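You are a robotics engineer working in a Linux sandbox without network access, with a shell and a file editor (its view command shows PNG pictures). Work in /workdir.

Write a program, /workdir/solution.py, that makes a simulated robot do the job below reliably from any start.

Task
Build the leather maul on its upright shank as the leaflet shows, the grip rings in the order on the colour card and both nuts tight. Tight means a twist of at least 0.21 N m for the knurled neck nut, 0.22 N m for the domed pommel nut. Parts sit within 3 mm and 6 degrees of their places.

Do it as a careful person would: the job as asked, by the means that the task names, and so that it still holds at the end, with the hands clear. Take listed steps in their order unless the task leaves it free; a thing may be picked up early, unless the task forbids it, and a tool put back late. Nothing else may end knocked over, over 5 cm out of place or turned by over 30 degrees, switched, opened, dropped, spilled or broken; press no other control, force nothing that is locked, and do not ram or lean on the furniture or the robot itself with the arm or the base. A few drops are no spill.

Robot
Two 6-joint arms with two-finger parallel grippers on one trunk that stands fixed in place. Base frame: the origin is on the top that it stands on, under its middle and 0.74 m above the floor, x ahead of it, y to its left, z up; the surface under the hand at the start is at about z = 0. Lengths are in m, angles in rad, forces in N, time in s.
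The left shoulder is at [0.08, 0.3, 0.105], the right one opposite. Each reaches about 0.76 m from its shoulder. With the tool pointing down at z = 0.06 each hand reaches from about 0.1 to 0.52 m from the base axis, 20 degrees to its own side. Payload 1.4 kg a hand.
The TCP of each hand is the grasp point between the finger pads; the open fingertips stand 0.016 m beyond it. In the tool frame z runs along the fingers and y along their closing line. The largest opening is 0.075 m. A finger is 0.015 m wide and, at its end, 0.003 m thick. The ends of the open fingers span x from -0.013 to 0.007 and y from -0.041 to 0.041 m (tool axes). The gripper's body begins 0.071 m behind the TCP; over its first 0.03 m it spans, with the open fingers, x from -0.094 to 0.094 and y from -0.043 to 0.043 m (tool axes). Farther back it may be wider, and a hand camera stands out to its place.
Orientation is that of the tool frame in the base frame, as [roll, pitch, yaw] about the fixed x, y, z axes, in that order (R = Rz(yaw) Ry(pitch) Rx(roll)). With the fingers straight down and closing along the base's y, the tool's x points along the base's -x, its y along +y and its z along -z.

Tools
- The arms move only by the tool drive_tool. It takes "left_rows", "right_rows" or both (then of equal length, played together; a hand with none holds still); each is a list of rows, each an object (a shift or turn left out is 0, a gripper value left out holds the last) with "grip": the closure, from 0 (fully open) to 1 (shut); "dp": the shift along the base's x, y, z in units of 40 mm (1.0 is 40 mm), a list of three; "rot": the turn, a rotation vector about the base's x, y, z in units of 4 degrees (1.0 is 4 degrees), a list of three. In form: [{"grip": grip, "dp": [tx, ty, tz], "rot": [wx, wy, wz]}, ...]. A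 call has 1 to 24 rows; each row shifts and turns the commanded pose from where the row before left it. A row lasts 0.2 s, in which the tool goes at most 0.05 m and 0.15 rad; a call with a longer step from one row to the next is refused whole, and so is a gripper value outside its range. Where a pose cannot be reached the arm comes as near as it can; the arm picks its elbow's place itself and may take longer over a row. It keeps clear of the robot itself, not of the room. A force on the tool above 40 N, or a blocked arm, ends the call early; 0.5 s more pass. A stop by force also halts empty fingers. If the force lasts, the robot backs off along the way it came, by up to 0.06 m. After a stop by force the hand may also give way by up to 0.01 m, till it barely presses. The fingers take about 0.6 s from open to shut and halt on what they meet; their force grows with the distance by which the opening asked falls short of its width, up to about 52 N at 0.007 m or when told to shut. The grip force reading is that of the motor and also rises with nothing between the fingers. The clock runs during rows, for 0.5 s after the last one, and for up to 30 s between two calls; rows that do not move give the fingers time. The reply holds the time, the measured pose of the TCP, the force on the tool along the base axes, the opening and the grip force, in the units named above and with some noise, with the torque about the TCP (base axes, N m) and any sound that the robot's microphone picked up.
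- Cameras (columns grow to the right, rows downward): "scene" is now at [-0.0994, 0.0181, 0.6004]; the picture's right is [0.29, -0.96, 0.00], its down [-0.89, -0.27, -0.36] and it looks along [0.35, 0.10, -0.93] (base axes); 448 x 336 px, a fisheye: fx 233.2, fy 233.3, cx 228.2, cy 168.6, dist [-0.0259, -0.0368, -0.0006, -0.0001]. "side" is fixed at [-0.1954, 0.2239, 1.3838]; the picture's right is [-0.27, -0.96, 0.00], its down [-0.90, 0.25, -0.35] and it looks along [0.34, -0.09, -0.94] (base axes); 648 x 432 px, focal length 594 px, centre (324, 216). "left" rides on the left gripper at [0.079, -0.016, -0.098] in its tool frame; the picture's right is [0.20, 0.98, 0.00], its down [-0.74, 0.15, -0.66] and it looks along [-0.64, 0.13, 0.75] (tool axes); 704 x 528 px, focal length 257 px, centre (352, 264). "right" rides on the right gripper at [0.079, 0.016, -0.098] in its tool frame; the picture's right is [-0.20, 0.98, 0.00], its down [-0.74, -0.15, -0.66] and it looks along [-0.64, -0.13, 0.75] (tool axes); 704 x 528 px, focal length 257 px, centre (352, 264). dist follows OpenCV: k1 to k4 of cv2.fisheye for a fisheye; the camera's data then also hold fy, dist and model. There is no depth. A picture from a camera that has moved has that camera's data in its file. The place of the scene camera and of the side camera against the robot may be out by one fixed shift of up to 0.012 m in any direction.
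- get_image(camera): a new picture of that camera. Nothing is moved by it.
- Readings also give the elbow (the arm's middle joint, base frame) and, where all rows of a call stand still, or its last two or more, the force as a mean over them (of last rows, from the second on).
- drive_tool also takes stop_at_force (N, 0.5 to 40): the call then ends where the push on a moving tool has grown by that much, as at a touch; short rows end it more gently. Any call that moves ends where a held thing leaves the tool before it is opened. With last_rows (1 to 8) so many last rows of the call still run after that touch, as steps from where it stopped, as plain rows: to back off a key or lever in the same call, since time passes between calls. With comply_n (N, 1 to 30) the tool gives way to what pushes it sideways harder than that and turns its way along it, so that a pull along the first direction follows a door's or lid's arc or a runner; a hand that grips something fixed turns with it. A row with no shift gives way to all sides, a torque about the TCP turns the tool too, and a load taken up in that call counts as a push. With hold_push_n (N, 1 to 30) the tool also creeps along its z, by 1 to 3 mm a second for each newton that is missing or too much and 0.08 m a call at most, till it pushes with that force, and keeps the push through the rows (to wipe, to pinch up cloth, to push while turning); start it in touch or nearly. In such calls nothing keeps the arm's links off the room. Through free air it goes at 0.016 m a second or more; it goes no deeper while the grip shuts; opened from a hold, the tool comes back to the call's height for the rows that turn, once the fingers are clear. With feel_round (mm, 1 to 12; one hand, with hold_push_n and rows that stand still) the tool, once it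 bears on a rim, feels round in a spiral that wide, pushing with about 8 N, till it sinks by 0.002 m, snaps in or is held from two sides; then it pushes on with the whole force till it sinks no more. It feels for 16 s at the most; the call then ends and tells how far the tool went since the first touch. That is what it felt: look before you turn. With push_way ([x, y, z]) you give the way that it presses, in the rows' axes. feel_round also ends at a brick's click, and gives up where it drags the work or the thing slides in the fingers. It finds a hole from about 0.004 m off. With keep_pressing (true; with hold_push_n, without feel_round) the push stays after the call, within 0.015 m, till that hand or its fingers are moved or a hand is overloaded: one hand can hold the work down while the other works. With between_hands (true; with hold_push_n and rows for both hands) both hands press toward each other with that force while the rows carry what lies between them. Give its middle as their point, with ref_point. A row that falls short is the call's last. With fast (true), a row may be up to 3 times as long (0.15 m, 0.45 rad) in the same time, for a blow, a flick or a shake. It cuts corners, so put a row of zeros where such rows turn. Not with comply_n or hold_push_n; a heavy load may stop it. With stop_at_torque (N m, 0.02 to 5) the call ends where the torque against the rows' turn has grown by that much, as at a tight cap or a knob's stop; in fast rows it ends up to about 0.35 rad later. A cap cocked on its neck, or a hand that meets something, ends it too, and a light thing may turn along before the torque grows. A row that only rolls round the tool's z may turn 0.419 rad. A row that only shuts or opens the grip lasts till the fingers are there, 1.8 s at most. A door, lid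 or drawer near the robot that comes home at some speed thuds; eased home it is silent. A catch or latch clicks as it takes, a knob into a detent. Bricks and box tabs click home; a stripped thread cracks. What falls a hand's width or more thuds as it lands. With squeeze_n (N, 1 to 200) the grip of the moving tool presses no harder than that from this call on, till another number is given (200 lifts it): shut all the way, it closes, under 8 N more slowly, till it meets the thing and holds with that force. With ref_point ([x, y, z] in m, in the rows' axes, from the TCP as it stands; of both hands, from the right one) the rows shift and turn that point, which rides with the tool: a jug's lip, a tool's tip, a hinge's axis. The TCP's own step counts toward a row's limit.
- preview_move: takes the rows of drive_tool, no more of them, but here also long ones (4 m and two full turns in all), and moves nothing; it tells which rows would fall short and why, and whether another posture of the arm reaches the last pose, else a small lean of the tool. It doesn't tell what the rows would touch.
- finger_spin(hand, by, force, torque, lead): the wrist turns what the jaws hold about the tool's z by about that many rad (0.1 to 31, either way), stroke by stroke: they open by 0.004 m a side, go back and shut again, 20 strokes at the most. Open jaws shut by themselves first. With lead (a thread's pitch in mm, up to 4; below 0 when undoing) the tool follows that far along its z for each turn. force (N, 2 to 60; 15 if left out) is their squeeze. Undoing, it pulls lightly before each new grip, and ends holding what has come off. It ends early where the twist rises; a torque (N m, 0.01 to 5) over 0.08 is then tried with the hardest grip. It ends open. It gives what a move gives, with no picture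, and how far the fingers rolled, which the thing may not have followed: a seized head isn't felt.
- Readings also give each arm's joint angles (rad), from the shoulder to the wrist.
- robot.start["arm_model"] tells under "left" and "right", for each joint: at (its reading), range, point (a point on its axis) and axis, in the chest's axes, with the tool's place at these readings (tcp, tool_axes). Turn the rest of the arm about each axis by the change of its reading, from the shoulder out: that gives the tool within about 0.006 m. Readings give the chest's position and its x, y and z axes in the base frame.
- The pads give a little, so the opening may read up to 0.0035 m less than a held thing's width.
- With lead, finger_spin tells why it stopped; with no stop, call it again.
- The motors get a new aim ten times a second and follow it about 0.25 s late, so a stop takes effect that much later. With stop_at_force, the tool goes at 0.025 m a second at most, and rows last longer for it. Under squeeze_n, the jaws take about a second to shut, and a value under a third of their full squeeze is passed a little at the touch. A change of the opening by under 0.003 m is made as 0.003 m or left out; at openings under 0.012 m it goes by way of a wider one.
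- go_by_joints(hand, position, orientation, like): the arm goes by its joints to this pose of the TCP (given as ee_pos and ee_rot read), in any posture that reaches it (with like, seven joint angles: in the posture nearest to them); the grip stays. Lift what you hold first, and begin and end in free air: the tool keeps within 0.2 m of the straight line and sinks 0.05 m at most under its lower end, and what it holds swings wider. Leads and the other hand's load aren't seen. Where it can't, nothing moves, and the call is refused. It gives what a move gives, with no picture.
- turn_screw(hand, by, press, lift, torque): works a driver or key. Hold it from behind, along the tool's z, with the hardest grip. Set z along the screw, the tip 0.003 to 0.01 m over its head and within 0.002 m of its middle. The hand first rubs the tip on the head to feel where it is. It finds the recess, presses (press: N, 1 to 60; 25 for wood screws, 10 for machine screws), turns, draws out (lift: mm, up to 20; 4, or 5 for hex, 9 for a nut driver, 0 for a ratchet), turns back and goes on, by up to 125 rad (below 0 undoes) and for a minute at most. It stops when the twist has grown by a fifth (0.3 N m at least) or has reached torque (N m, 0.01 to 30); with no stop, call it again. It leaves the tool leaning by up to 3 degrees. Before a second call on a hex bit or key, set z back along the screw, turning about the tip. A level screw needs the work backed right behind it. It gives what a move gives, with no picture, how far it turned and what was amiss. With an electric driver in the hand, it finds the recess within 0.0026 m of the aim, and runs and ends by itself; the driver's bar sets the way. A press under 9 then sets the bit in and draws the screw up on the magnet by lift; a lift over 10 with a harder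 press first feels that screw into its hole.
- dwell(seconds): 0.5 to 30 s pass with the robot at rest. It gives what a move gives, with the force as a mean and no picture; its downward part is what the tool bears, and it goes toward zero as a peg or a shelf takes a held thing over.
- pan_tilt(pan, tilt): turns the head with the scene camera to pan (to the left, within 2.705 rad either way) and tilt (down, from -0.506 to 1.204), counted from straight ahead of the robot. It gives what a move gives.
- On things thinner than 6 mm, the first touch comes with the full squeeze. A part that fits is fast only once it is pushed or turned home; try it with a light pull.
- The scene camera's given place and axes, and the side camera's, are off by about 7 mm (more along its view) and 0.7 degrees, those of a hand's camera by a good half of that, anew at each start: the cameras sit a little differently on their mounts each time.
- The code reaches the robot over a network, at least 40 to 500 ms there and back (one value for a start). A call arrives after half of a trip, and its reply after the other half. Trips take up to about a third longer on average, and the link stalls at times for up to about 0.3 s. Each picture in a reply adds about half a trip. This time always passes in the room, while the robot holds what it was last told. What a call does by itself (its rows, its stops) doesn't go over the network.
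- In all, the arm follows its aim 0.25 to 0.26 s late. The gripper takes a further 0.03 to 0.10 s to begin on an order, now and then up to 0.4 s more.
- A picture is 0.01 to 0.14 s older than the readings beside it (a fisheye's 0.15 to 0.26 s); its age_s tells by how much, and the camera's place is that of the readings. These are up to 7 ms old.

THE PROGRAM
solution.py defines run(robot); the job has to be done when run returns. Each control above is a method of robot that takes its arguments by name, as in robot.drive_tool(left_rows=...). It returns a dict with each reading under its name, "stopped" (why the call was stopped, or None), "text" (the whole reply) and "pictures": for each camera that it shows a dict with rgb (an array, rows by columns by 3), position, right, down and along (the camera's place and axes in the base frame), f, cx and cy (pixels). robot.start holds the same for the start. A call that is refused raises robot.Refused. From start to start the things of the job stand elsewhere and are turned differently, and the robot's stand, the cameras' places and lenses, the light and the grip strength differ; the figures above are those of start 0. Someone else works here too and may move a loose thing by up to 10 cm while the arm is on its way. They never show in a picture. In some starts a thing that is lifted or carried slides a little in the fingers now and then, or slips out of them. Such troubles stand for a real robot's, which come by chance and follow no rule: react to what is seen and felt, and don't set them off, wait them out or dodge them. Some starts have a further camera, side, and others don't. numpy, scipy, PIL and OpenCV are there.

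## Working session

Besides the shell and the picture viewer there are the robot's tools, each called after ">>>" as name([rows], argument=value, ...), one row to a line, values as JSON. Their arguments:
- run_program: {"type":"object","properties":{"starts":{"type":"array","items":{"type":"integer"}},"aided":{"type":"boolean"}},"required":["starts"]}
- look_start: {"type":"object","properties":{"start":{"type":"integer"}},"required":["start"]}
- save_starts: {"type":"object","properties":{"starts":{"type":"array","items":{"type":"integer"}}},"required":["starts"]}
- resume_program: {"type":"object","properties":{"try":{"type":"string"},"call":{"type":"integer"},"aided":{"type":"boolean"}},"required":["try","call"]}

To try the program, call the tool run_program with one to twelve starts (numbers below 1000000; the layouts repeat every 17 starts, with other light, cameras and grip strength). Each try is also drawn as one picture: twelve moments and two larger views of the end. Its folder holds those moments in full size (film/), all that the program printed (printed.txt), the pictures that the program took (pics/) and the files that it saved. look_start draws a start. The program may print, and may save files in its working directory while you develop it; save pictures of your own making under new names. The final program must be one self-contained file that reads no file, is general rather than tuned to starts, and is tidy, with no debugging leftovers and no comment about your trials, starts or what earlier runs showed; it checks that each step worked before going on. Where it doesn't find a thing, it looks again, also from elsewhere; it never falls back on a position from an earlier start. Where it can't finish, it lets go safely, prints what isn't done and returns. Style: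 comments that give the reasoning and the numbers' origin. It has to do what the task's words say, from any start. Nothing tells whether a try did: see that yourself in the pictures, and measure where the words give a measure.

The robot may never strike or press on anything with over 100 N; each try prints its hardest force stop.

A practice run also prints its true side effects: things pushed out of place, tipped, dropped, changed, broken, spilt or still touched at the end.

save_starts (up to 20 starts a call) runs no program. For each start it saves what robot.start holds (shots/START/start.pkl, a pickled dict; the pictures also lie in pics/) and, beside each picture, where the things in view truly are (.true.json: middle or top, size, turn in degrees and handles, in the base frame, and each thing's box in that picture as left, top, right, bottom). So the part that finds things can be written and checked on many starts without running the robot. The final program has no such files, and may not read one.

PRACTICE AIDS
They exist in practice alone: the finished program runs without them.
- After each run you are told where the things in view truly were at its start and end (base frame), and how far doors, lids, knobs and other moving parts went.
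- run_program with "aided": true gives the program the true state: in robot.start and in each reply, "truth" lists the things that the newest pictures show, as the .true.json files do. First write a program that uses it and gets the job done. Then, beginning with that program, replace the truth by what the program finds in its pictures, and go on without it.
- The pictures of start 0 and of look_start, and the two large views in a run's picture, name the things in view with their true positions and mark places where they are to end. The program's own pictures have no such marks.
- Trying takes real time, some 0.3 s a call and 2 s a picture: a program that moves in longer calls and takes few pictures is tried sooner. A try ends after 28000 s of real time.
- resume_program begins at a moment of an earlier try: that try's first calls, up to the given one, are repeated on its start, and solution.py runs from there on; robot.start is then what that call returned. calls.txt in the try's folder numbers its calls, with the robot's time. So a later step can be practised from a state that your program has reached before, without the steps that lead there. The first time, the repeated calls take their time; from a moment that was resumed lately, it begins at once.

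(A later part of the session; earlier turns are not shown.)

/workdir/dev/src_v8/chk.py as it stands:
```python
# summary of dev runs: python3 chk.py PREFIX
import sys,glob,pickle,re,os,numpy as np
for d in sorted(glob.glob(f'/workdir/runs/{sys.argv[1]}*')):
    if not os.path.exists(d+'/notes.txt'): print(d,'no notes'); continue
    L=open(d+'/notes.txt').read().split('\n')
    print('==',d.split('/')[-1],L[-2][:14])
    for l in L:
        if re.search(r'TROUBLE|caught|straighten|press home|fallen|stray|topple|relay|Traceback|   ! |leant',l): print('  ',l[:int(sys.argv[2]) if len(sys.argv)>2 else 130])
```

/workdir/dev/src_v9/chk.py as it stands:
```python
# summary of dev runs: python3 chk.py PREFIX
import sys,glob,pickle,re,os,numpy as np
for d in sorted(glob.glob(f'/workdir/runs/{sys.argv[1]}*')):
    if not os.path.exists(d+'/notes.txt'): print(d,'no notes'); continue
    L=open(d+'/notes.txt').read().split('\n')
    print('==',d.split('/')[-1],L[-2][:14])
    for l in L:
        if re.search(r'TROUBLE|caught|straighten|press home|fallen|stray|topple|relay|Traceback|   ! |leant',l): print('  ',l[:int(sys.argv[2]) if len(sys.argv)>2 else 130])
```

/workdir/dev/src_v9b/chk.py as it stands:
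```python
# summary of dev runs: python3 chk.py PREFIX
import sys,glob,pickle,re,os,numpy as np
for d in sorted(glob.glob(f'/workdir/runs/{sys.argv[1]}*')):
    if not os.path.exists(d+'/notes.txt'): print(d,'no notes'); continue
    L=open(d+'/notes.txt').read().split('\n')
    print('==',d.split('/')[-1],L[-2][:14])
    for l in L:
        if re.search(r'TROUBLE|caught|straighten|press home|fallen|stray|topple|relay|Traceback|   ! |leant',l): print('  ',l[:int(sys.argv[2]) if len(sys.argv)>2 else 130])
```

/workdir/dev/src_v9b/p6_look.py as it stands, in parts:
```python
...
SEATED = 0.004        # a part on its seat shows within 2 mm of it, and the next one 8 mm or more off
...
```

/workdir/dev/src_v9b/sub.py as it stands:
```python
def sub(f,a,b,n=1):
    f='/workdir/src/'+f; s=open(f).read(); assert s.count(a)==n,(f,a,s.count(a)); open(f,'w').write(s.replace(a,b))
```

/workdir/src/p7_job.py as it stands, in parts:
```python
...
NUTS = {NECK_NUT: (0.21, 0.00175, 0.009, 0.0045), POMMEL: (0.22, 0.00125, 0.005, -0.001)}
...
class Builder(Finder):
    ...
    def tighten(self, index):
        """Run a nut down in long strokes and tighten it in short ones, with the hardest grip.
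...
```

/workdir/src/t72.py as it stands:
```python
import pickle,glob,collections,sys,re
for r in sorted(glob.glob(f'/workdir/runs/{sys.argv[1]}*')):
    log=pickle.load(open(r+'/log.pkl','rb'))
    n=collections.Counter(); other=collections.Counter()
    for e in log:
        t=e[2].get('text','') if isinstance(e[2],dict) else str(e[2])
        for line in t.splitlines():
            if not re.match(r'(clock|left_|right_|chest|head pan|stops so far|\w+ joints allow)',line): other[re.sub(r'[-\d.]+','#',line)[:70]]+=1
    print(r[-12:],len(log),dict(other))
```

```bash
cd /workdir/src; cat build.py | head -50; grep -n "tight" p7_job.py | cut -c1-170; cat t67.py | head -30
```

```text
"""python3 build.py [dev]: concatenate the sections into solution.py"""
import sys,glob,os
os.chdir('/workdir/src'); dev=len(sys.argv)>1
out=open('p0_head.txt').read() if os.path.exists('p0_head.txt') else ''
for f in sorted(glob.glob('p[1-9]_*.py')):
    L=[l for l in open(f).read().split('\n') if not l.endswith('# build') and (dev or not l.endswith('# dev'))]
    out+='\n'.join(L).rstrip('\n')+'\n'
if dev:
    out=out.replace('from dev_note import','import sys; sys.path.insert(0,"/workdir/src")\nfrom dev_note import',1)+'\nimport dev_note\nrun=dev_note.logged(run,globals())\n'
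    out=out.replace('print(f"Trying again','note("TROUBLE",trouble); print(f"Trying again').replace('print(f"Stopped','note("STOPPED",trouble); print(f"Stopped')
else:
    while '\n\n\n\n' in out: out=out.replace('\n\n\n\n','\n\n\n')
open('/workdir/solution.py','w').write(out); compile(out,'s','exec'); print(len(out.split('\n')),'lines')
49:    """Takes the parts, threads them on the shank and tightens the nuts."""
53:        self.done = 0                     # parts that are on the shank, nuts only once tight
190:        """Bring the open hand 0.06 over the part, or in a tight spot just over it."""
194:        tight = room[0] < 0.05 or self.room.clearance(arm, q[0]) < 0.004
195:        self.go(arm, q[int(tight)], within=0.1)
295:        """With shut fingers, push a flat part out of a tight spot, or one on edge over."""
661:    def tighten(self, index):
662:        """Run a nut down in long strokes and tighten it in short ones, with the hardest grip.
663:        On a tight nut the fingers slip round at 0.35 to 0.6 N m, which the thread bears; wound up
666:        Returns the arm used, whether the nut is tight, and whether it turned without end."""
673:        loose, tight, turns, lifts, firm, half = [0.06], [], 0, [], wanted + 0.08, 13 * DEG
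675:        while turns < 9 and len(lifts) < 6 and len(tight) < 9 and sum(twist > firm for twist in tight[1:]) < 2:
677:            yaws = (swing.mean() + np.array([half, -half])).clip(*swing[::-1]) if tight else np.linspace(*swing, 4)
683:            if tight and found - np.median(loose) < firm:
686:                loose, tight, turns = loose + [found], [], turns + angle / (2 * np.pi)
688:                tight.append(found - np.median(loose))
690:        return arm, sum(twist > wanted for twist in tight[1:]) >= 2, turns >= 9
728:        arm, tight, endless = self.tighten(index) if shape in NUTS else (arm, False, False)
734:        if tight:
735:            # Gap and twist tell that a nut is on and tight; the picture adds whether it is down.
737:                print(f"The {shape.name} is tight, but seems to stand {1000 * rise:.0f} mm over its seat.")
751:            raise Trouble(f"the {shape.name} does not get tight")
import re,os,sys,ast,numpy as np
for run in sorted(os.listdir('../runs')):
    if not run.startswith(tuple(sys.argv[1:])) or not os.path.exists(f'../runs/{run}/notes.txt'): continue
    L=open(f'../runs/{run}/notes.txt').read().splitlines()
    out=[];cur=None
    for i,l in enumerate(L):
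        if 'close in' in l: cur=dict(h=l.split()[4][0]+l.split()[5][:2],loose=[],t=[]); out.append(cur)
        m=re.search(r'\] stroke (\d+) \S+ \S+ (\[.*?\])',l)
        if m:
            tw=ast.literal_eval(m.group(2)); y=re.search(r'TRUE nut \[\((\S+), (\S+),',L[i+1])
            if tw and (tw[-1]>0.17 or cur['t']): cur['t'].append(f"{'L' if m.group(1)=='3' else m.group(1)+':'}{tw[-1]:.2f}({float(y.group(2)):.0f})" if y else f'{tw[-1]}')
            else: cur['loose']+=tw[-1:]
    print(run[9:],' | '.join(f"{c['h']} f{np.median(c['loose'] or [9]):.2f} "+' '.join(c['t']) for c in out if c['t']))
```

```bash
cd /workdir/src; export OMP_NUM_THREADS=1; cp -r /workdir/src /workdir/dev/src_v10 2>/dev/null; python3 - <<'EOF'
from sub import sub
sub('p7_job.py','Returns the arm used, whether the nut is tight, and whether it turned without end."""','Returns the arm used, the twist if the nut is tight, and whether it turned without end."""')
sub('p7_job.py','''        return arm, sum(twist > wanted for twist in tight[1:]) >= 2, turns >= 9
''','''        # A twist counts once two of the short strokes have reached it.
        twist = sorted([0, 0] + tight[1:])[-2]
        return arm, twist if twist > wanted else None, turns >= 9
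''')
sub('p7_job.py','arm, tight, endless = self.tighten(index) if shape in NUTS else (arm, False, False)','arm, twist, endless = self.tighten(index) if shape in NUTS else (arm, None, False)')
sub('p7_job.py','''        if tight:
            # Gap and twist tell that a nut is on and tight; the picture adds whether it is down.
            if rise is not None and rise > SEATED:
                print(f"The {shape.name} is tight, but seems to stand {1000 * rise:.0f} mm over its seat.")
''','''        if twist:
            # Gap and twist tell that a nut is on and tight; the picture adds whether it is down.
            print(f"The {shape.name} is tight at {twist:.2f} N m.")
            if rise is not None and rise > SEATED:
                print(f"But it seems to stand {1000 * rise:.0f} mm over its seat.")
''')
EOF
sed -n 684,694p p7_job.py; sed -n 726,745p p7_job.py; python3 build.py dev
```

```text
                half = min(half + 4 * DEG, 25 * DEG)
            if found < RISEN:
                loose, tight, turns = loose + [found], [], turns + angle / (2 * np.pi)
            else:
                tight.append(found - np.median(loose))
        self.let_go(arm)
        # A twist counts once two of the short strokes have reached it.
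        twist = sorted([0, 0] + tight[1:])[-2]
        return arm, twist if twist > wanted else None, turns >= 9

    def turn_over(self, index, rise):
            return False
        room.built = SEATS[index + 1]
        checkpoint(self, 'on')  # dev
        if shape is NECK_NUT and flip_test(): self.turn_over(index, 0.009); return False  # dev
        arm, twist, endless = self.tighten(index) if shape in NUTS else (arm, None, False)
        rise = self.rise(index, arm)
        # On a leaning shank a part may stick, and is looked for in the wrong place.
        if room.jostled or rise is None or rise > SEATED:
            self.straighten()
            rise = self.rise(index, None)
        if twist:
            # Gap and twist tell that a nut is on and tight; the picture adds whether it is down.
            print(f"The {shape.name} is tight at {twist:.2f} N m.")
            if rise is not None and rise > SEATED:
                print(f"But it seems to stand {1000 * rise:.0f} mm over its seat.")
            return True
        # A loose nut rests on the start of its thread, up to 0.01 over its seat.
        if rise is not None and rise > SEATED + 0.01 * (shape in NUTS) and self.press_home(index, rise):
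            raise Trouble(f"the {shape.name} stuck {1000 * rise:.0f} mm over its seat")
        # The plain head is hard to see, but easy to feel.
2389 lines
```

>>> run_program(starts=[298,299,300,301,302,303,304,305,306,307,308,309])

```text
start 298: the program ran to its end; ended at 1475 s after 830 calls; force stops 0; side effects: none; picture: runs/066_start298/film.png
truly, at the start (base frame, m): maul head middle [0.387, -0.168, 0.03], turned -8.0 degrees; wide brass washer middle [0.226, 0.26, 0.004], turned -120.0 degrees; leather grip ring middle [0.448, -0.382, 0.005], turned 78.0 degrees; leather grip ring middle [0.446, 0.135, 0.005], turned 10.0 degrees; leather grip ring middle [0.407, 0.017, 0.005], turned 156.0 degrees; leather grip ring middle [0.41, -0.065, 0.005], turned -147.0 degrees; leather grip ring middle [0.368, 0.195, 0.005], turned 118.0 degrees; leather grip ring middle [0.456, -0.247, 0.005], turned 153.0 degrees; leather grip ring middle [0.135, 0.007, 0.005], turned 22.0 degrees; leather grip ring middle [0.27, -0.125, 0.005], turned 166.0 degrees; leather grip ring middle [0.235, 0.171, 0.005], turned 148.0 degrees; small brass washer middle [0.294, 0.119, 0.004], turned 20.0 degrees; knurled neck nut middle [0.368, -0.295, 0.007], turned 108.0 degrees; domed pommel nut middle [0.143, -0.079, 0.011], turned -36.0 degrees; colour card middle [0.482, 0.279, 0.068], turned -102.0 degrees; leaflet middle [0.599, -0.24, 0.133], turned -90.0 degrees
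truly, at the end (base frame, m): maul head middle [0.33, 0.009, 0.05], turned 17.0 degrees; wide brass washer middle [0.33, 0.01, 0.084], turned 159.0 degrees; leather grip ring middle [0.33, 0.01, 0.107], turned 137.0 degrees; leather grip ring middle [0.33, 0.011, 0.177], turned -102.0 degrees; leather grip ring middle [0.33, 0.011, 0.167], turned 69.0 degrees; leather grip ring middle [0.331, 0.01, 0.157], turned 162.0 degrees; leather grip ring middle [0.33, 0.01, 0.147], turned 87.0 degrees; leather grip ring middle [0.33, 0.011, 0.137], turned -167.0 degrees; leather grip ring middle [0.33, 0.01, 0.127], turned 50.0 degrees; leather grip ring middle [0.33, 0.01, 0.117], turned -179.0 degrees; leather grip ring middle [0.33, 0.011, 0.187], turned 123.0 degrees; small brass washer middle [0.33, 0.01, 0.195], turned 6.0 degrees; knurled neck nut middle [0.33, 0.01, 0.095], turned 134.0 degrees; domed pommel nut middle [0.33, 0.01, 0.21], turned -24.0 degrees; colour card middle [0.482, 0.279, 0.068], turned -102.0 degrees; maul shank middle [0.33, 0.01, 0.11], turned -91.0 degrees
The neck nut is tight at 0.39 N m.
The pommel nut is tight at 0.43 N m.
end [1474.9, 830] 77 941

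start 299: the program ran to its end; ended at 1437 s after 869 calls; force stops 0; side effects: none; picture: runs/066_start299/film.png
truly, at the start (base frame, m): maul head middle [0.387, 0.275, 0.03], turned -87.0 degrees; wide brass washer middle [0.27, 0.169, 0.004], turned -90.0 degrees; leather grip ring middle [0.23, -0.092, 0.005], turned -176.0 degrees; leather grip ring middle [0.233, 0.089, 0.005], turned -10.0 degrees; leather grip ring middle [0.256, -0.031, 0.005], turned -129.0 degrees; leather grip ring middle [0.306, 0.363, 0.005], turned -43.0 degrees; leather grip ring middle [0.174, 0.084, 0.005], turned -129.0 degrees; leather grip ring middle [0.434, 0.086, 0.005], turned -39.0 degrees; leather grip ring middle [0.51, 0.27, 0.005], turned -70.0 degrees; leather grip ring middle [0.497, 0.117, 0.005], turned 120.0 degrees; leather grip ring middle [0.135, 0.205, 0.005], turned 90.0 degrees; small brass washer middle [0.403, -0.052, 0.004], turned -39.0 degrees; knurled neck nut middle [0.414, 0.145, 0.007], turned 173.0 degrees; domed pommel nut middle [0.132, -0.071, 0.011], turned -152.0 degrees; leaflet middle [0.573, -0.231, 0.133], turned -89.0 degrees; colour card middle [0.62, 0.218, 0.068], turned -103.0 degrees
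truly, at the end (base frame, m): maul head middle [0.331, 0.06, 0.05], turned -126.0 degrees; wide brass washer middle [0.33, 0.061, 0.084], turned -104.0 degrees; leather grip ring middle [0.33, 0.06, 0.137], turned -153.0 degrees; leather grip ring middle [0.33, 0.06, 0.177], turned 4.0 degrees; leather grip ring middle [0.33, 0.06, 0.167], turned -132.0 degrees; leather grip ring middle [0.33, 0.06, 0.107], turned -100.0 degrees; leather grip ring middle [0.33, 0.06, 0.147], turned -139.0 degrees; leather grip ring middle [0.33, 0.06, 0.157], turned -76.0 degrees; leather grip ring middle [0.33, 0.06, 0.127], turned -110.0 degrees; leather grip ring middle [0.33, 0.06, 0.117], turned 100.0 degrees; leather grip ring middle [0.33, 0.06, 0.187], turned 11.0 degrees; small brass washer middle [0.33, 0.061, 0.195], turned -25.0 degrees; knurled neck nut middle [0.33, 0.06, 0.095], turned 128.0 degrees; domed pommel nut middle [0.33, 0.06, 0.21], turned -143.0 degrees; maul shank middle [0.33, 0.06, 0.11], turned -91.0 degrees; leaflet middle [0.573, -0.231, 0.133], turned -89.0 degrees
The neck nut is tight at 0.28 N m.
The pommel nut is tight at 0.32 N m.
end [1436.9, 869] 78 865

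start 300: the program ran to its end; ended at 1546 s after 870 calls; force stops 0; side effects: none; picture: runs/066_start300/film.png
truly, at the start (base frame, m): maul head middle [0.24, 0.085, 0.03], turned -54.0 degrees; wide brass washer middle [0.423, 0.137, 0.004], turned -96.0 degrees; leather grip ring middle [0.206, -0.326, 0.005], turned -14.0 degrees; leather grip ring middle [0.502, 0.216, 0.005], turned -112.0 degrees; leather grip ring middle [0.273, -0.178, 0.005], turned 121.0 degrees; leather grip ring middle [0.351, 0.281, 0.005], turned -110.0 degrees; leather grip ring middle [0.344, 0.349, 0.005], turned 68.0 degrees; leather grip ring middle [0.431, -0.168, 0.005], turned 67.0 degrees; leather grip ring middle [0.357, -0.163, 0.005], turned -98.0 degrees; leather grip ring middle [0.312, -0.241, 0.005], turned 131.0 degrees; leather grip ring middle [0.398, 0.204, 0.005], turned -157.0 degrees; small brass washer middle [0.398, -0.081, 0.004], turned 158.0 degrees; knurled neck nut middle [0.158, -0.26, 0.007], turned -112.0 degrees; domed pommel nut middle [0.423, 0.035, 0.011], turned -88.0 degrees; leaflet middle [0.594, -0.218, 0.133], turned -91.0 degrees; colour card middle [0.626, 0.14, 0.068], turned -98.0 degrees
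truly, at the end (base frame, m): maul head middle [0.33, 0.009, 0.05], turned -92.0 degrees; wide brass washer middle [0.33, 0.009, 0.084], turned 174.0 degrees; leather grip ring middle [0.33, 0.01, 0.157], turned -34.0 degrees; leather grip ring middle [0.33, 0.01, 0.177], turned -152.0 degrees; leather grip ring middle [0.33, 0.01, 0.167], turned 137.0 degrees; leather grip ring middle [0.33, 0.01, 0.137], turned -170.0 degrees; leather grip ring middle [0.33, 0.01, 0.147], turned 8.0 degrees; leather grip ring middle [0.33, 0.011, 0.107], turned 97.0 degrees; leather grip ring middle [0.33, 0.01, 0.127], turned -87.0 degrees; leather grip ring middle [0.33, 0.01, 0.117], turned 165.0 degrees; leather grip ring middle [0.33, 0.01, 0.187], turned 168.0 degrees; small brass washer middle [0.33, 0.01, 0.195], turned 93.0 degrees; knurled neck nut middle [0.33, 0.01, 0.095], turned 13.0 degrees; domed pommel nut middle [0.33, 0.01, 0.21], turned -46.0 degrees; maul shank middle [0.33, 0.01, 0.11], turned -91.0 degrees
The neck nut is tight at 0.38 N m.
Trying again: the right arm was stopped (stopped in row 6 (right hand): the held thing left the tool; the commanded pose is now the measured one).
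The pommel nut is tight at 0.53 N m.
end [1546.2, 870] 87 950

start 301: the program ran to its end; ended at 1484 s after 834 calls; force stops 0; side effects: none; picture: runs/066_start301/film.png
truly, at the start (base frame, m): maul head middle [0.377, 0.168, 0.03], turned 76.0 degrees; wide brass washer middle [0.263, 0.327, 0.004], turned -28.0 degrees; leather grip ring middle [0.138, -0.323, 0.005], turned 166.0 degrees; leather grip ring middle [0.258, 0.092, 0.005], turned -47.0 degrees; leather grip ring middle [0.15, -0.083, 0.005], turned -26.0 degrees; leather grip ring middle [0.348, -0.114, 0.005], turned -39.0 degrees; leather grip ring middle [0.465, 0.166, 0.005], turned -109.0 degrees; leather grip ring middle [0.533, 0.093, 0.005], turned -179.0 degrees; leather grip ring middle [0.14, 0.195, 0.005], turned -62.0 degrees; leather grip ring middle [0.384, -0.206, 0.005], turned 47.0 degrees; leather grip ring middle [0.425, 0.072, 0.005], turned 155.0 degrees; small brass washer middle [0.281, -0.128, 0.004], turned 41.0 degrees; knurled neck nut middle [0.208, 0.15, 0.007], turned -16.0 degrees; domed pommel nut middle [0.181, 0.069, 0.011], turned -71.0 degrees; leaflet middle [0.578, -0.242, 0.133], turned -88.0 degrees; colour card middle [0.612, 0.227, 0.068], turned -87.0 degrees
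truly, at the end (base frame, m): maul head middle [0.33, 0.01, 0.05], turned 45.0 degrees; wide brass washer middle [0.33, 0.01, 0.084], turned -170.0 degrees; leather grip ring middle [0.33, 0.01, 0.157], turned 43.0 degrees; leather grip ring middle [0.33, 0.01, 0.177], turned -51.0 degrees; leather grip ring middle [0.33, 0.01, 0.127], turned 3.0 degrees; leather grip ring middle [0.33, 0.01, 0.107], turned -25.0 degrees; leather grip ring middle [0.33, 0.01, 0.147], turned -140.0 degrees; leather grip ring middle [0.33, 0.011, 0.137], turned 148.0 degrees; leather grip ring middle [0.33, 0.01, 0.167], turned -152.0 degrees; leather grip ring middle [0.33, 0.01, 0.117], turned 79.0 degrees; leather grip ring middle [0.33, 0.01, 0.187], turned 138.0 degrees; small brass washer middle [0.33, 0.011, 0.195], turned 52.0 degrees; knurled neck nut middle [0.33, 0.01, 0.095], turned -58.0 degrees; domed pommel nut middle [0.33, 0.01, 0.21], turned -115.0 degrees; maul shank middle [0.33, 0.01, 0.11], turned -91.0 degrees; leaflet middle [0.578, -0.242, 0.133], turned -88.0 degrees
The neck nut is tight at 0.32 N m.
The pommel nut is tight at 0.39 N m.
end [1484.3, 834] 77 831

start 302: the program ran to its end; ended at 1496 s after 823 calls; force stops 0; side effects: none; picture: runs/066_start302/film.png
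truly, at the start (base frame, m): maul head middle [0.162, 0.131, 0.03], turned 25.0 degrees; wide brass washer middle [0.464, -0.106, 0.004], turned 34.0 degrees; leather grip ring middle [0.139, -0.161, 0.005], turned -13.0 degrees; leather grip ring middle [0.235, -0.15, 0.005], turned -99.0 degrees; leather grip ring middle [0.402, -0.566, 0.005], turned -133.0 degrees; leather grip ring middle [0.176, -0.218, 0.005], turned -178.0 degrees; leather grip ring middle [0.409, 0.17, 0.005], turned -16.0 degrees; leather grip ring middle [0.352, -0.083, 0.005], turned -70.0 degrees; leather grip ring middle [0.197, 0.023, 0.005], turned -164.0 degrees; leather grip ring middle [0.442, -0.195, 0.005], turned -32.0 degrees; leather grip ring middle [0.369, -0.333, 0.005], turned -118.0 degrees; small brass washer middle [0.333, -0.501, 0.004], turned 174.0 degrees; knurled neck nut middle [0.225, -0.559, 0.007], turned 157.0 degrees; domed pommel nut middle [0.297, -0.337, 0.011], turned -22.0 degrees; maul shank middle [0.33, -0.19, 0.11], turned -90.0 degrees; leaflet middle [0.555, -0.499, 0.133], turned -95.0 degrees
truly, at the end (base frame, m): maul head middle [0.331, -0.19, 0.05], turned -38.0 degrees; wide brass washer middle [0.33, -0.189, 0.084], turned 43.0 degrees; leather grip ring middle [0.33, -0.189, 0.137], turned -136.0 degrees; leather grip ring middle [0.329, -0.19, 0.117], turned -84.0 degrees; leather grip ring middle [0.33, -0.19, 0.167], turned -76.0 degrees; leather grip ring middle [0.33, -0.19, 0.157], turned -117.0 degrees; leather grip ring middle [0.33, -0.19, 0.147], turned -50.0 degrees; leather grip ring middle [0.33, -0.191, 0.107], turned -15.0 degrees; leather grip ring middle [0.33, -0.19, 0.127], turned 148.0 degrees; leather grip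 ring middle [0.33, -0.19, 0.177], turned -85.0 degrees; leather grip ring middle [0.33, -0.19, 0.187], turned -94.0 degrees; small brass washer middle [0.33, -0.19, 0.195], turned -132.0 degrees; knurled neck nut middle [0.33, -0.19, 0.095], turned -148.0 degrees; domed pommel nut middle [0.33, -0.19, 0.21], turned -4.0 degrees; maul shank middle [0.33, -0.19, 0.11], turned -91.0 degrees; leaflet middle [0.555, -0.499, 0.133], turned -95.0 degrees
The neck nut is tight at 0.40 N m.
The pommel nut is tight at 0.38 N m.
end [1495.8, 823] 77 859

start 303: the program ran to its end; ended at 1536 s after 828 calls; force stops 0; side effects: none; picture: runs/066_start303/film.png
truly, at the start (base frame, m): maul head middle [0.334, 0.575, 0.03], turned -81.0 degrees; wide brass washer middle [0.137, 0.498, 0.004], turned -81.0 degrees; leather grip ring middle [0.275, 0.111, 0.005], turned 138.0 degrees; leather grip ring middle [0.194, 0.195, 0.005], turned 104.0 degrees; leather grip ring middle [0.234, 0.021, 0.005], turned -177.0 degrees; leather grip ring middle [0.426, 0.491, 0.005], turned 120.0 degrees; leather grip ring middle [0.285, 0.319, 0.005], turned -43.0 degrees; leather grip ring middle [0.435, 0.334, 0.005], turned 91.0 degrees; leather grip ring middle [0.413, 0.122, 0.005], turned -151.0 degrees; leather grip ring middle [0.265, -0.039, 0.005], turned -40.0 degrees; leather grip ring middle [0.513, 0.249, 0.005], turned -86.0 degrees; small brass washer middle [0.371, -0.005, 0.004], turned 151.0 degrees; knurled neck nut middle [0.145, 0.046, 0.007], turned -118.0 degrees; domed pommel nut middle [0.35, 0.06, 0.011], turned 166.0 degrees; maul shank middle [0.33, 0.21, 0.11], turned -90.0 degrees; colour card middle [0.622, 0.416, 0.068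], turned -102.0 degrees
truly, at the end (base frame, m): maul head middle [0.331, 0.21, 0.05], turned -142.0 degrees; wide brass washer middle [0.33, 0.21, 0.084], turned 95.0 degrees; leather grip ring middle [0.33, 0.21, 0.157], turned 98.0 degrees; leather grip ring middle [0.33, 0.21, 0.177], turned 81.0 degrees; leather grip ring middle [0.331, 0.21, 0.127], turned -139.0 degrees; leather grip ring middle [0.33, 0.21, 0.107], turned 72.0 degrees; leather grip ring middle [0.33, 0.21, 0.147], turned -32.0 degrees; leather grip ring middle [0.33, 0.21, 0.137], turned 65.0 degrees; leather grip ring middle [0.33, 0.21, 0.167], turned -172.0 degrees; leather grip ring middle [0.33, 0.21, 0.117], turned 0.0 degrees; leather grip ring middle [0.33, 0.21, 0.187], turned -86.0 degrees; small brass washer middle [0.33, 0.21, 0.195], turned 174.0 degrees; knurled neck nut middle [0.33, 0.21, 0.095], turned -94.0 degrees; domed pommel nut middle [0.33, 0.21, 0.21], turned 156.0 degrees; maul shank middle [0.33, 0.21, 0.11], turned -91.0 degrees
Trying again: the fingers did not close on the wide washer.
The neck nut is tight at 0.33 N m.
The pommel nut is tight at 0.36 N m.
end [1535.9, 828] 77 902

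start 304: the program ran to its end; ended at 1437 s after 853 calls; force stops 0; side effects: none; picture: runs/066_start304/film.png
truly, at the start (base frame, m): maul head middle [0.231, 0.21, 0.03], turned 108.0 degrees; wide brass washer middle [0.464, 0.119, 0.004], turned -30.0 degrees; leather grip ring middle [0.167, -0.007, 0.005], turned 128.0 degrees; leather grip ring middle [0.44, -0.037, 0.005], turned 5.0 degrees; leather grip ring middle [0.246, -0.262, 0.005], turned -122.0 degrees; leather grip ring middle [0.387, 0.157, 0.005], turned -128.0 degrees; leather grip ring middle [0.373, 0.313, 0.005], turned 167.0 degrees; leather grip ring middle [0.224, -0.093, 0.005], turned -162.0 degrees; leather grip ring middle [0.219, 0.095, 0.005], turned -29.0 degrees; leather grip ring middle [0.302, -0.102, 0.005], turned 98.0 degrees; leather grip ring middle [0.39, -0.125, 0.005], turned -160.0 degrees; small brass washer middle [0.356, -0.225, 0.004], turned -47.0 degrees; knurled neck nut middle [0.311, -0.165, 0.007], turned -178.0 degrees; domed pommel nut middle [0.251, -0.182, 0.011], turned -158.0 degrees; colour card middle [0.579, 0.253, 0.068], turned -85.0 degrees; leaflet middle [0.599, -0.24, 0.133], turned -90.0 degrees
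truly, at the end (base frame, m): maul head middle [0.33, 0.009, 0.05], turned 83.0 degrees; wide brass washer middle [0.33, 0.011, 0.084], turned -31.0 degrees; leather grip ring middle [0.331, 0.01, 0.157], turned 149.0 degrees; leather grip ring middle [0.33, 0.01, 0.177], turned 25.0 degrees; leather grip ring middle [0.33, 0.01, 0.127], turned -100.0 degrees; leather grip ring middle [0.33, 0.01, 0.137], turned -152.0 degrees; leather grip ring middle [0.331, 0.01, 0.147], turned 116.0 degrees; leather grip ring middle [0.33, 0.01, 0.107], turned -143.0 degrees; leather grip ring middle [0.331, 0.01, 0.167], turned -61.0 degrees; leather grip ring middle [0.331, 0.01, 0.117], turned 108.0 degrees; leather grip ring middle [0.33, 0.01, 0.187], turned -164.0 degrees; small brass washer middle [0.33, 0.01, 0.195], turned -14.0 degrees; knurled neck nut middle [0.33, 0.01, 0.095], turned 175.0 degrees; domed pommel nut middle [0.33, 0.01, 0.21], turned -170.0 degrees; maul shank middle [0.33, 0.01, 0.11], turned -91.0 degrees; leaflet middle [0.599, -0.24, 0.133], turned -90.0 degrees
The neck nut is tight at 0.30 N m.
Trying again: the ring is no longer where it was.
Trying again: the ring is no longer where it was.
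The pommel nut is tight at 0.46 N m.
end [1437.2, 853] 91 840

start 305: the program ran to its end; ended at 1782 s after 996 calls; force stops 0; side effects: none; picture: runs/066_start305/film.png
truly, at the start (base frame, m): maul head middle [0.142, 0.083, 0.03], turned 40.0 degrees; wide brass washer middle [0.389, 0.019, 0.004], turned -51.0 degrees; leather grip ring middle [0.409, -0.365, 0.005], turned 28.0 degrees; leather grip ring middle [0.313, 0.195, 0.005], turned -167.0 degrees; leather grip ring middle [0.293, -0.433, 0.005], turned 78.0 degrees; leather grip ring middle [0.234, 0.093, 0.005], turned -127.0 degrees; leather grip ring middle [0.304, -0.004, 0.005], turned -169.0 degrees; leather grip ring middle [0.154, -0.37, 0.005], turned 29.0 degrees; leather grip ring middle [0.407, 0.117, 0.005], turned -51.0 degrees; leather grip ring middle [0.248, -0.047, 0.005], turned -175.0 degrees; leather grip ring middle [0.441, -0.075, 0.005], turned -21.0 degrees; small brass washer middle [0.15, -0.222, 0.004], turned 87.0 degrees; knurled neck nut middle [0.25, -0.332, 0.007], turned -109.0 degrees; domed pommel nut middle [0.27, -0.505, 0.011], turned 19.0 degrees; leaflet middle [0.549, -0.39, 0.133], turned -90.0 degrees; maul shank middle [0.28, -0.14, 0.11], turned -90.0 degrees
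truly, at the end (base frame, m): maul head middle [0.28, -0.14, 0.05], turned -19.0 degrees; wide brass washer middle [0.28, -0.139, 0.084], turned -6.0 degrees; leather grip ring middle [0.28, -0.14, 0.137], turned 62.0 degrees; leather grip ring middle [0.28, -0.14, 0.117], turned 147.0 degrees; leather grip ring middle [0.28, -0.14, 0.167], turned 135.0 degrees; leather grip ring middle [0.28, -0.14, 0.107], turned -130.0 degrees; leather grip ring middle [0.28, -0.14, 0.147], turned 172.0 degrees; leather grip ring middle [0.28, -0.14, 0.157], turned -177.0 degrees; leather grip ring middle [0.28, -0.14, 0.127], turned -90.0 degrees; leather grip ring middle [0.279, -0.14, 0.177], turned -176.0 degrees; leather grip ring middle [0.279, -0.14, 0.187], turned -46.0 degrees; small brass washer middle [0.28, -0.14, 0.195], turned -169.0 degrees; domed pommel nut middle [0.28, -0.14, 0.21], turned 68.0 degrees; maul shank middle [0.28, -0.14, 0.11], turned -91.0 degrees; leaflet middle [0.549, -0.39, 0.133], turned -90.0 degrees
Trying again: the left arm was stopped (stopped in row 5 (left hand): the held thing left the tool; the commanded pose is now the measured one).
Trying again: the wide washer is no longer where it was.
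The neck nut is tight at 0.36 N m.
The pommel nut is tight at 0.29 N m.
end [1782.1, 996] 96 996

start 306: the program ran to its end; ended at 1324 s after 769 calls; force stops 0; side effects: none; picture: runs/066_start306/film.png
truly, at the start (base frame, m): maul head middle [0.38, 0.026, 0.03], turned 109.0 degrees; wide brass washer middle [0.238, 0.388, 0.004], turned 100.0 degrees; leather grip ring middle [0.274, -0.277, 0.005], turned 88.0 degrees; leather grip ring middle [0.303, 0.229, 0.005], turned -41.0 degrees; leather grip ring middle [0.251, -0.084, 0.005], turned 87.0 degrees; leather grip ring middle [0.48, 0.016, 0.005], turned 152.0 degrees; leather grip ring middle [0.252, 0.16, 0.005], turned 106.0 degrees; leather grip ring middle [0.024, -0.145, 0.005], turned 115.0 degrees; leather grip ring middle [0.133, 0.181, 0.005], turned 146.0 degrees; leather grip ring middle [0.248, -0.142, 0.005], turned -154.0 degrees; leather grip ring middle [0.375, 0.152, 0.005], turned -72.0 degrees; small brass washer middle [0.141, -0.277, 0.004], turned -141.0 degrees; knurled neck nut middle [0.275, -0.212, 0.007], turned -41.0 degrees; domed pommel nut middle [0.154, 0.087, 0.011], turned 161.0 degrees; colour card middle [0.473, 0.358, 0.068], turned -107.0 degrees; leaflet middle [0.521, -0.262, 0.133], turned -91.0 degrees
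truly, at the end (base frame, m): maul head middle [0.28, 0.06, 0.05], turned 106.0 degrees; wide brass washer middle [0.28, 0.06, 0.084], turned -10.0 degrees; leather grip ring middle [0.28, 0.06, 0.107], turned 161.0 degrees; leather grip ring middle [0.28, 0.061, 0.177], turned -77.0 degrees; leather grip ring middle [0.28, 0.06, 0.127], turned 93.0 degrees; leather grip ring middle [0.28, 0.061, 0.137], turned 162.0 degrees; leather grip ring middle [0.28, 0.06, 0.147], turned 120.0 degrees; leather grip ring middle [0.28, 0.06, 0.157], turned 138.0 degrees; leather grip ring middle [0.28, 0.06, 0.167], turned 123.0 degrees; leather grip ring middle [0.28, 0.06, 0.117], turned -160.0 degrees; leather grip ring middle [0.28, 0.06, 0.187], turned -100.0 degrees; small brass washer middle [0.28, 0.06, 0.195], turned -6.0 degrees; knurled neck nut middle [0.28, 0.06, 0.095], turned 113.0 degrees; domed pommel nut middle [0.28, 0.06, 0.21], turned 124.0 degrees; colour card middle [0.473, 0.358, 0.068], turned -107.0 degrees; leaflet middle [0.521, -0.262, 0.133], turned -91.0 degrees
The neck nut is tight at 0.35 N m.
Trying again: the fingers did not close on the small washer.
The pommel nut is tight at 0.33 N m.
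end [1324.1, 769] 79 782

start 307: the program ran to its end; ended at 1668 s after 873 calls; force stops 0; side effects: none; picture: runs/066_start307/film.png
truly, at the start (base frame, m): maul head middle [0.104, -0.107, 0.03], turned -146.0 degrees; wide brass washer middle [0.224, -0.103, 0.004], turned 180.0 degrees; leather grip ring middle [0.361, -0.323, 0.005], turned 68.0 degrees; leather grip ring middle [0.391, 0.062, 0.005], turned 27.0 degrees; leather grip ring middle [0.326, -0.191, 0.005], turned -138.0 degrees; leather grip ring middle [0.235, 0.266, 0.005], turned -165.0 degrees; leather grip ring middle [0.195, 0.028, 0.005], turned 8.0 degrees; leather grip ring middle [0.335, -0.254, 0.005], turned -127.0 degrees; leather grip ring middle [0.222, 0.201, 0.005], turned 150.0 degrees; leather grip ring middle [0.352, -0.089, 0.005], turned -88.0 degrees; leather grip ring middle [0.358, 0.133, 0.005], turned 156.0 degrees; small brass washer middle [0.368, -0.034, 0.004], turned 54.0 degrees; knurled neck nut middle [0.253, -0.369, 0.007], turned 105.0 degrees; domed pommel nut middle [0.291, -0.115, 0.011], turned -105.0 degrees; colour card middle [0.416, 0.291, 0.068], turned -53.0 degrees; leaflet middle [0.536, -0.234, 0.133], turned -91.0 degrees
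truly, at the end (base frame, m): maul head middle [0.28, 0.011, 0.05], turned -89.0 degrees; wide brass washer middle [0.28, 0.011, 0.084], turned -115.0 degrees; leather grip ring middle [0.28, 0.01, 0.107], turned 126.0 degrees; leather grip ring middle [0.28, 0.01, 0.117], turned 7.0 degrees; leather grip ring middle [0.28, 0.011, 0.127], turned -132.0 degrees; leather grip ring middle [0.28, 0.01, 0.157], turned -161.0 degrees; leather grip ring middle [0.28, 0.01, 0.147], turned -19.0 degrees; leather grip ring middle [0.28, 0.01, 0.137], turned -83.0 degrees; leather grip ring middle [0.28, 0.01, 0.167], turned 131.0 degrees; leather grip ring middle [0.28, 0.01, 0.177], turned -99.0 degrees; leather grip ring middle [0.28, 0.01, 0.187], turned 129.0 degrees; small brass washer middle [0.28, 0.01, 0.195], turned -21.0 degrees; knurled neck nut middle [0.28, 0.01, 0.095], turned -174.0 degrees; domed pommel nut middle [0.28, 0.01, 0.21], turned -152.0 degrees; colour card middle [0.416, 0.291, 0.068], turned -53.0 degrees; leaflet middle [0.536, -0.234, 0.133], turned -91.0 degrees
The neck nut is tight at 0.30 N m.
The pommel nut is tight at 0.34 N m.
end [1667.6, 873] 81 925

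start 308: the program ran to its end; ended at 1438 s after 868 calls; force stops 0; side effects: none; picture: runs/066_start308/film.png
truly, at the start (base frame, m): maul head middle [0.239, 0.142, 0.03], turned 40.0 degrees; wide brass washer middle [0.166, 0.026, 0.004], turned -8.0 degrees; leather grip ring middle [0.232, -0.024, 0.005], turned 77.0 degrees; leather grip ring middle [0.133, 0.24, 0.005], turned 98.0 degrees; leather grip ring middle [0.191, -0.181, 0.005], turned 82.0 degrees; leather grip ring middle [0.331, 0.36, 0.005], turned 130.0 degrees; leather grip ring middle [0.249, 0.231, 0.005], turned 44.0 degrees; leather grip ring middle [0.306, -0.204, 0.005], turned -89.0 degrees; leather grip ring middle [0.34, -0.13, 0.005], turned -31.0 degrees; leather grip ring middle [0.401, -0.038, 0.005], turned 154.0 degrees; leather grip ring middle [0.472, 0.051, 0.005], turned 124.0 degrees; small brass washer middle [0.395, -0.321, 0.004], turned 101.0 degrees; knurled neck nut middle [0.137, -0.085, 0.007], turned -55.0 degrees; domed pommel nut middle [0.417, -0.109, 0.011], turned -25.0 degrees; colour card middle [0.539, 0.269, 0.068], turned -107.0 degrees; leaflet middle [0.586, -0.221, 0.133], turned -90.0 degrees
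truly, at the end (base frame, m): maul head middle [0.33, 0.011, 0.05], turned 19.0 degrees; wide brass washer middle [0.33, 0.011, 0.084], turned 20.0 degrees; leather grip ring middle [0.33, 0.009, 0.157], turned 64.0 degrees; leather grip ring middle [0.33, 0.01, 0.177], turned 34.0 degrees; leather grip ring middle [0.33, 0.01, 0.167], turned 142.0 degrees; leather grip ring middle [0.33, 0.01, 0.137], turned 68.0 degrees; leather grip ring middle [0.33, 0.01, 0.147], turned 21.0 degrees; leather grip ring middle [0.33, 0.01, 0.107], turned -74.0 degrees; leather grip ring middle [0.33, 0.009, 0.127], turned -23.0 degrees; leather grip ring middle [0.33, 0.01, 0.117], turned 108.0 degrees; leather grip ring middle [0.33, 0.009, 0.187], turned 106.0 degrees; small brass washer middle [0.33, 0.01, 0.195], turned 151.0 degrees; knurled neck nut middle [0.33, 0.01, 0.095], turned -42.0 degrees; domed pommel nut middle [0.33, 0.01, 0.21], turned -22.0 degrees; colour card middle [0.539, 0.269, 0.068], turned -107.0 degrees; maul shank middle [0.33, 0.01, 0.11], turned -91.0 degrees
The neck nut is tight at 0.35 N m.
The pommel nut is tight at 0.39 N m.
end [1438.3, 868] 81 931

start 309: the program ran to its end; ended at 1528 s after 860 calls; force stops 0; side effects: none; picture: runs/066_start309/film.png
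truly, at the start (base frame, m): maul head middle [0.437, 0.109, 0.03], turned -86.0 degrees; wide brass washer middle [0.434, 0.273, 0.004], turned 121.0 degrees; leather grip ring middle [0.345, -0.192, 0.005], turned -80.0 degrees; leather grip ring middle [0.219, 0.285, 0.005], turned -69.0 degrees; leather grip ring middle [0.336, -0.126, 0.005], turned -22.0 degrees; leather grip ring middle [0.229, -0.048, 0.005], turned -139.0 degrees; leather grip ring middle [0.331, 0.337, 0.005], turned 38.0 degrees; leather grip ring middle [0.101, -0.133, 0.005], turned -145.0 degrees; leather grip ring middle [0.496, 0.04, 0.005], turned 71.0 degrees; leather grip ring middle [0.418, -0.286, 0.005], turned -34.0 degrees; leather grip ring middle [0.196, 0.063, 0.005], turned 82.0 degrees; small brass washer middle [0.241, 0.007, 0.004], turned 3.0 degrees; knurled neck nut middle [0.164, -0.143, 0.007], turned -163.0 degrees; domed pommel nut middle [0.439, -0.199, 0.011], turned 19.0 degrees; leaflet middle [0.599, -0.24, 0.133], turned -90.0 degrees; colour card middle [0.603, 0.175, 0.068], turned -85.0 degrees
truly, at the end (base frame, m): maul head middle [0.33, 0.009, 0.05], turned -107.0 degrees; wide brass washer middle [0.331, 0.01, 0.084], turned -177.0 degrees; leather grip ring middle [0.33, 0.01, 0.137], turned -61.0 degrees; leather grip ring middle [0.33, 0.01, 0.177], turned -170.0 degrees; leather grip ring middle [0.33, 0.01, 0.167], turned -14.0 degrees; leather grip ring middle [0.33, 0.01, 0.107], turned -123.0 degrees; leather grip ring middle [0.33, 0.01, 0.147], turned -20.0 degrees; leather grip ring middle [0.33, 0.01, 0.157], turned -88.0 degrees; leather grip ring middle [0.33, 0.01, 0.127], turned 52.0 degrees; leather grip ring middle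 [0.33, 0.011, 0.117], turned 12.0 degrees; leather grip ring middle [0.33, 0.01, 0.187], turned 87.0 degrees; small brass washer middle [0.33, 0.01, 0.195], turned -29.0 degrees; knurled neck nut middle [0.33, 0.01, 0.095], turned -103.0 degrees; domed pommel nut middle [0.33, 0.01, 0.21], turned 26.0 degrees; maul shank middle [0.33, 0.01, 0.11], turned -91.0 degrees
The neck nut is tight at 0.35 N m.
Trying again: the ring is no longer where it was.
Trying again: the pommel nut is no longer where it was.
The pommel nut is tight at 0.41 N m.
end [1528.1, 860] 85 939
```

```bash
cd /workdir/src; export OMP_NUM_THREADS=1; python3 chk.py 066 150 | head -50; python3 t72.py 066 | cut -c1-200 | head -30; python3 t67.py 066 | cut -c1-220
```

```text
== 066_start298 [1468s #827]  
   [882s #492] relay [0.41 0.02] [0.38 0.14] [ 31.55  10.   -33.52  10.  ]
== 066_start299 [1431s #866]  
   [176s #89] caught [ 3.93 -2.4  62.31] 12.434 [-2.   1.4  3.1]
   [207s #108] straighten 7.4
   [219s #113] straighten 7.4
   [229s #116] straighten 7.4
== 066_start300 [1539s #867]  
   [244s #127] relay [ 0.16 -0.26] [ 0.2  -0.24] [-27.32 -20.    23.15 -20.  ]
   [1131s #641]    ! drive_tool stopped in row 6 (right hand): the held thing left the tool; the commanded pose is now the measured one
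   [1131s #641] TROUBLE the right arm was stopped (stopped in row 6 (right hand): the held thing left the tool; the commanded pose is now the measured on
== 066_start301 [1478s #831]  
   [169s #85] caught [ 2.44 -2.68 76.65] 11.659 [-1.8  3.1  3.4]
   [203s #105] straighten 7.5
   [214s #109] straighten 7.5
   [225s #112] straighten 7.6
   [869s #488] relay [ 0.14 -0.32] [ 0.2  -0.34] [-43.3  -35.    54.02 -35.  ]
== 066_start302 [1491s #820]  
== 066_start303 [1530s #825]  
   [236s #110] TROUBLE the fingers did not close on the wide washer
== 066_start304 [1431s #850]  
   [669s #386] TROUBLE the ring is no longer where it was
   [691s #399] TROUBLE the ring is no longer where it was
   [726s #414] fallen 5 0.165 [ 0.34 -0.05  0.02] [ 0.3  -0.3   0.91]
== 066_start305 [1775s #992]  
   [218s #104]    ! drive_tool stopped in row 5 (left hand): the held thing left the tool; the commanded pose is now the measured one
   [218s #104] TROUBLE the left arm was stopped (stopped in row 5 (left hand): the held thing left the tool; the commanded pose is now the measured one)
   [246s #118] TROUBLE the wide washer is no longer where it was
   [286s #134] fallen 5 0.101 [0.49 0.02 0.02] [-0.7   0.71  0.  ]
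   [996s #556] relay [ 0.16 -0.37] [ 0.22 -0.34] [-75.8  -10.   -21.02 -10.  ]
   [1240s #701] relay [ 0.16 -0.22] [ 0.16 -0.18] [-10.31 -10.    78.14 -10.  ]
== 066_start306 [1317s #766]  
   [844s #500] relay [ 0.12 -0.27] [ 0.18 -0.24] [-19.33 -35.    89.55 -35.  ]
   [902s #531] TROUBLE the fingers did not close on the small washer
== 066_start307 [1660s #870]  
== 066_start308 [1432s #865]  
   [600s #353] relay [ 0.4  -0.04] [0.42 0.12] [ -3.17  10.   -26.56  10.  ]
   [925s #563] relay [0.13 0.24] [0.16 0.2 ] [  1.34 -35.    18.03 -35.  ]
== 066_start309 [1522s #857]  
   [168s #83] caught [ 1.13 -1.36 77.03] 10.883 [-2.1  2.5  5.5]
   [198s #100] straighten 7.6
   [209s #103] straighten 7.6
   [219s #106] straighten 7.6
   [656s #347] TROUBLE the ring is no longer where it was
   [1153s #654] TROUBLE the pommel nut is no longer where it was
066_start298 831 {'taken': 77}
066_start299 870 {'taken': 78}
066_start300 871 {'taken': 87, 'stopped in row # (right hand): the held thing left the tool; the comma': 1}
066_start301 835 {'taken': 77}
066_start302 824 {'taken': 77}
066_start303 829 {'taken': 77}
066_start304 854 {'taken': 91}
066_start305 997 {'taken': 96, 'stopped in row # (left hand): the held thing left the tool; the comman': 1}
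066_start306 770 {'taken': 79}
066_start307 874 {'taken': 81}
066_start308 869 {'taken': 81}
066_start309 861 {'taken': 85}
298 l55 f0.03 0.34 0.29 0.45 0.42 | l55 f0.04 0.46 0.47 0.59
299 l55 f0.05 0.28 0.28 0.2 0.3 0.61 0.32 0.33 0.3 0.25 | l55 f0.03 0.22 0.36 0.27 0.31 0.25 0.36
300 l55 f0.03 0.39 0.42 0.41 | l55 f0.03 0.2 0.26 0.63 0.56
301 l55 f0.04 0.36 0.36 0.49 | l55 f0.05 0.75 0.44 0.48
302 r55 f0.04 0.51 0.52 0.44 | r55 f0.03 0.25 0.53 0.41
303 l55 f0.04 0.39 0.41 0.37 | l55 f0.02 0.25 0.46 0.38
304 l55 f0.04 0.28 0.34 0.31 0.34 | l55 f0.03 0.27 0.49 0.51
305 l55 f0.04 0.35 0.4 0.45 | r55 f0.05 0.31 0.31 0.26 0.27 0.41 0.33 0.34 0.3 0.33
306 l55 f0.03 0.38 0.39 0.44 | l55 f0.05 0.22 0.38 0.24 0.27 0.27 0.44
307 l55 f0.04 0.24 0.29 0.29 0.34 0.39 | l55 f0.04 0.21 0.4 0.38
308 l55 f0.05 0.3 0.51 0.41 | l55 f0.04 0.19 0.43 0.82
309 l55 f0.03 0.31 0.48 0.38 | l55 f0.03 0.25 0.19 0.44 0.47
```

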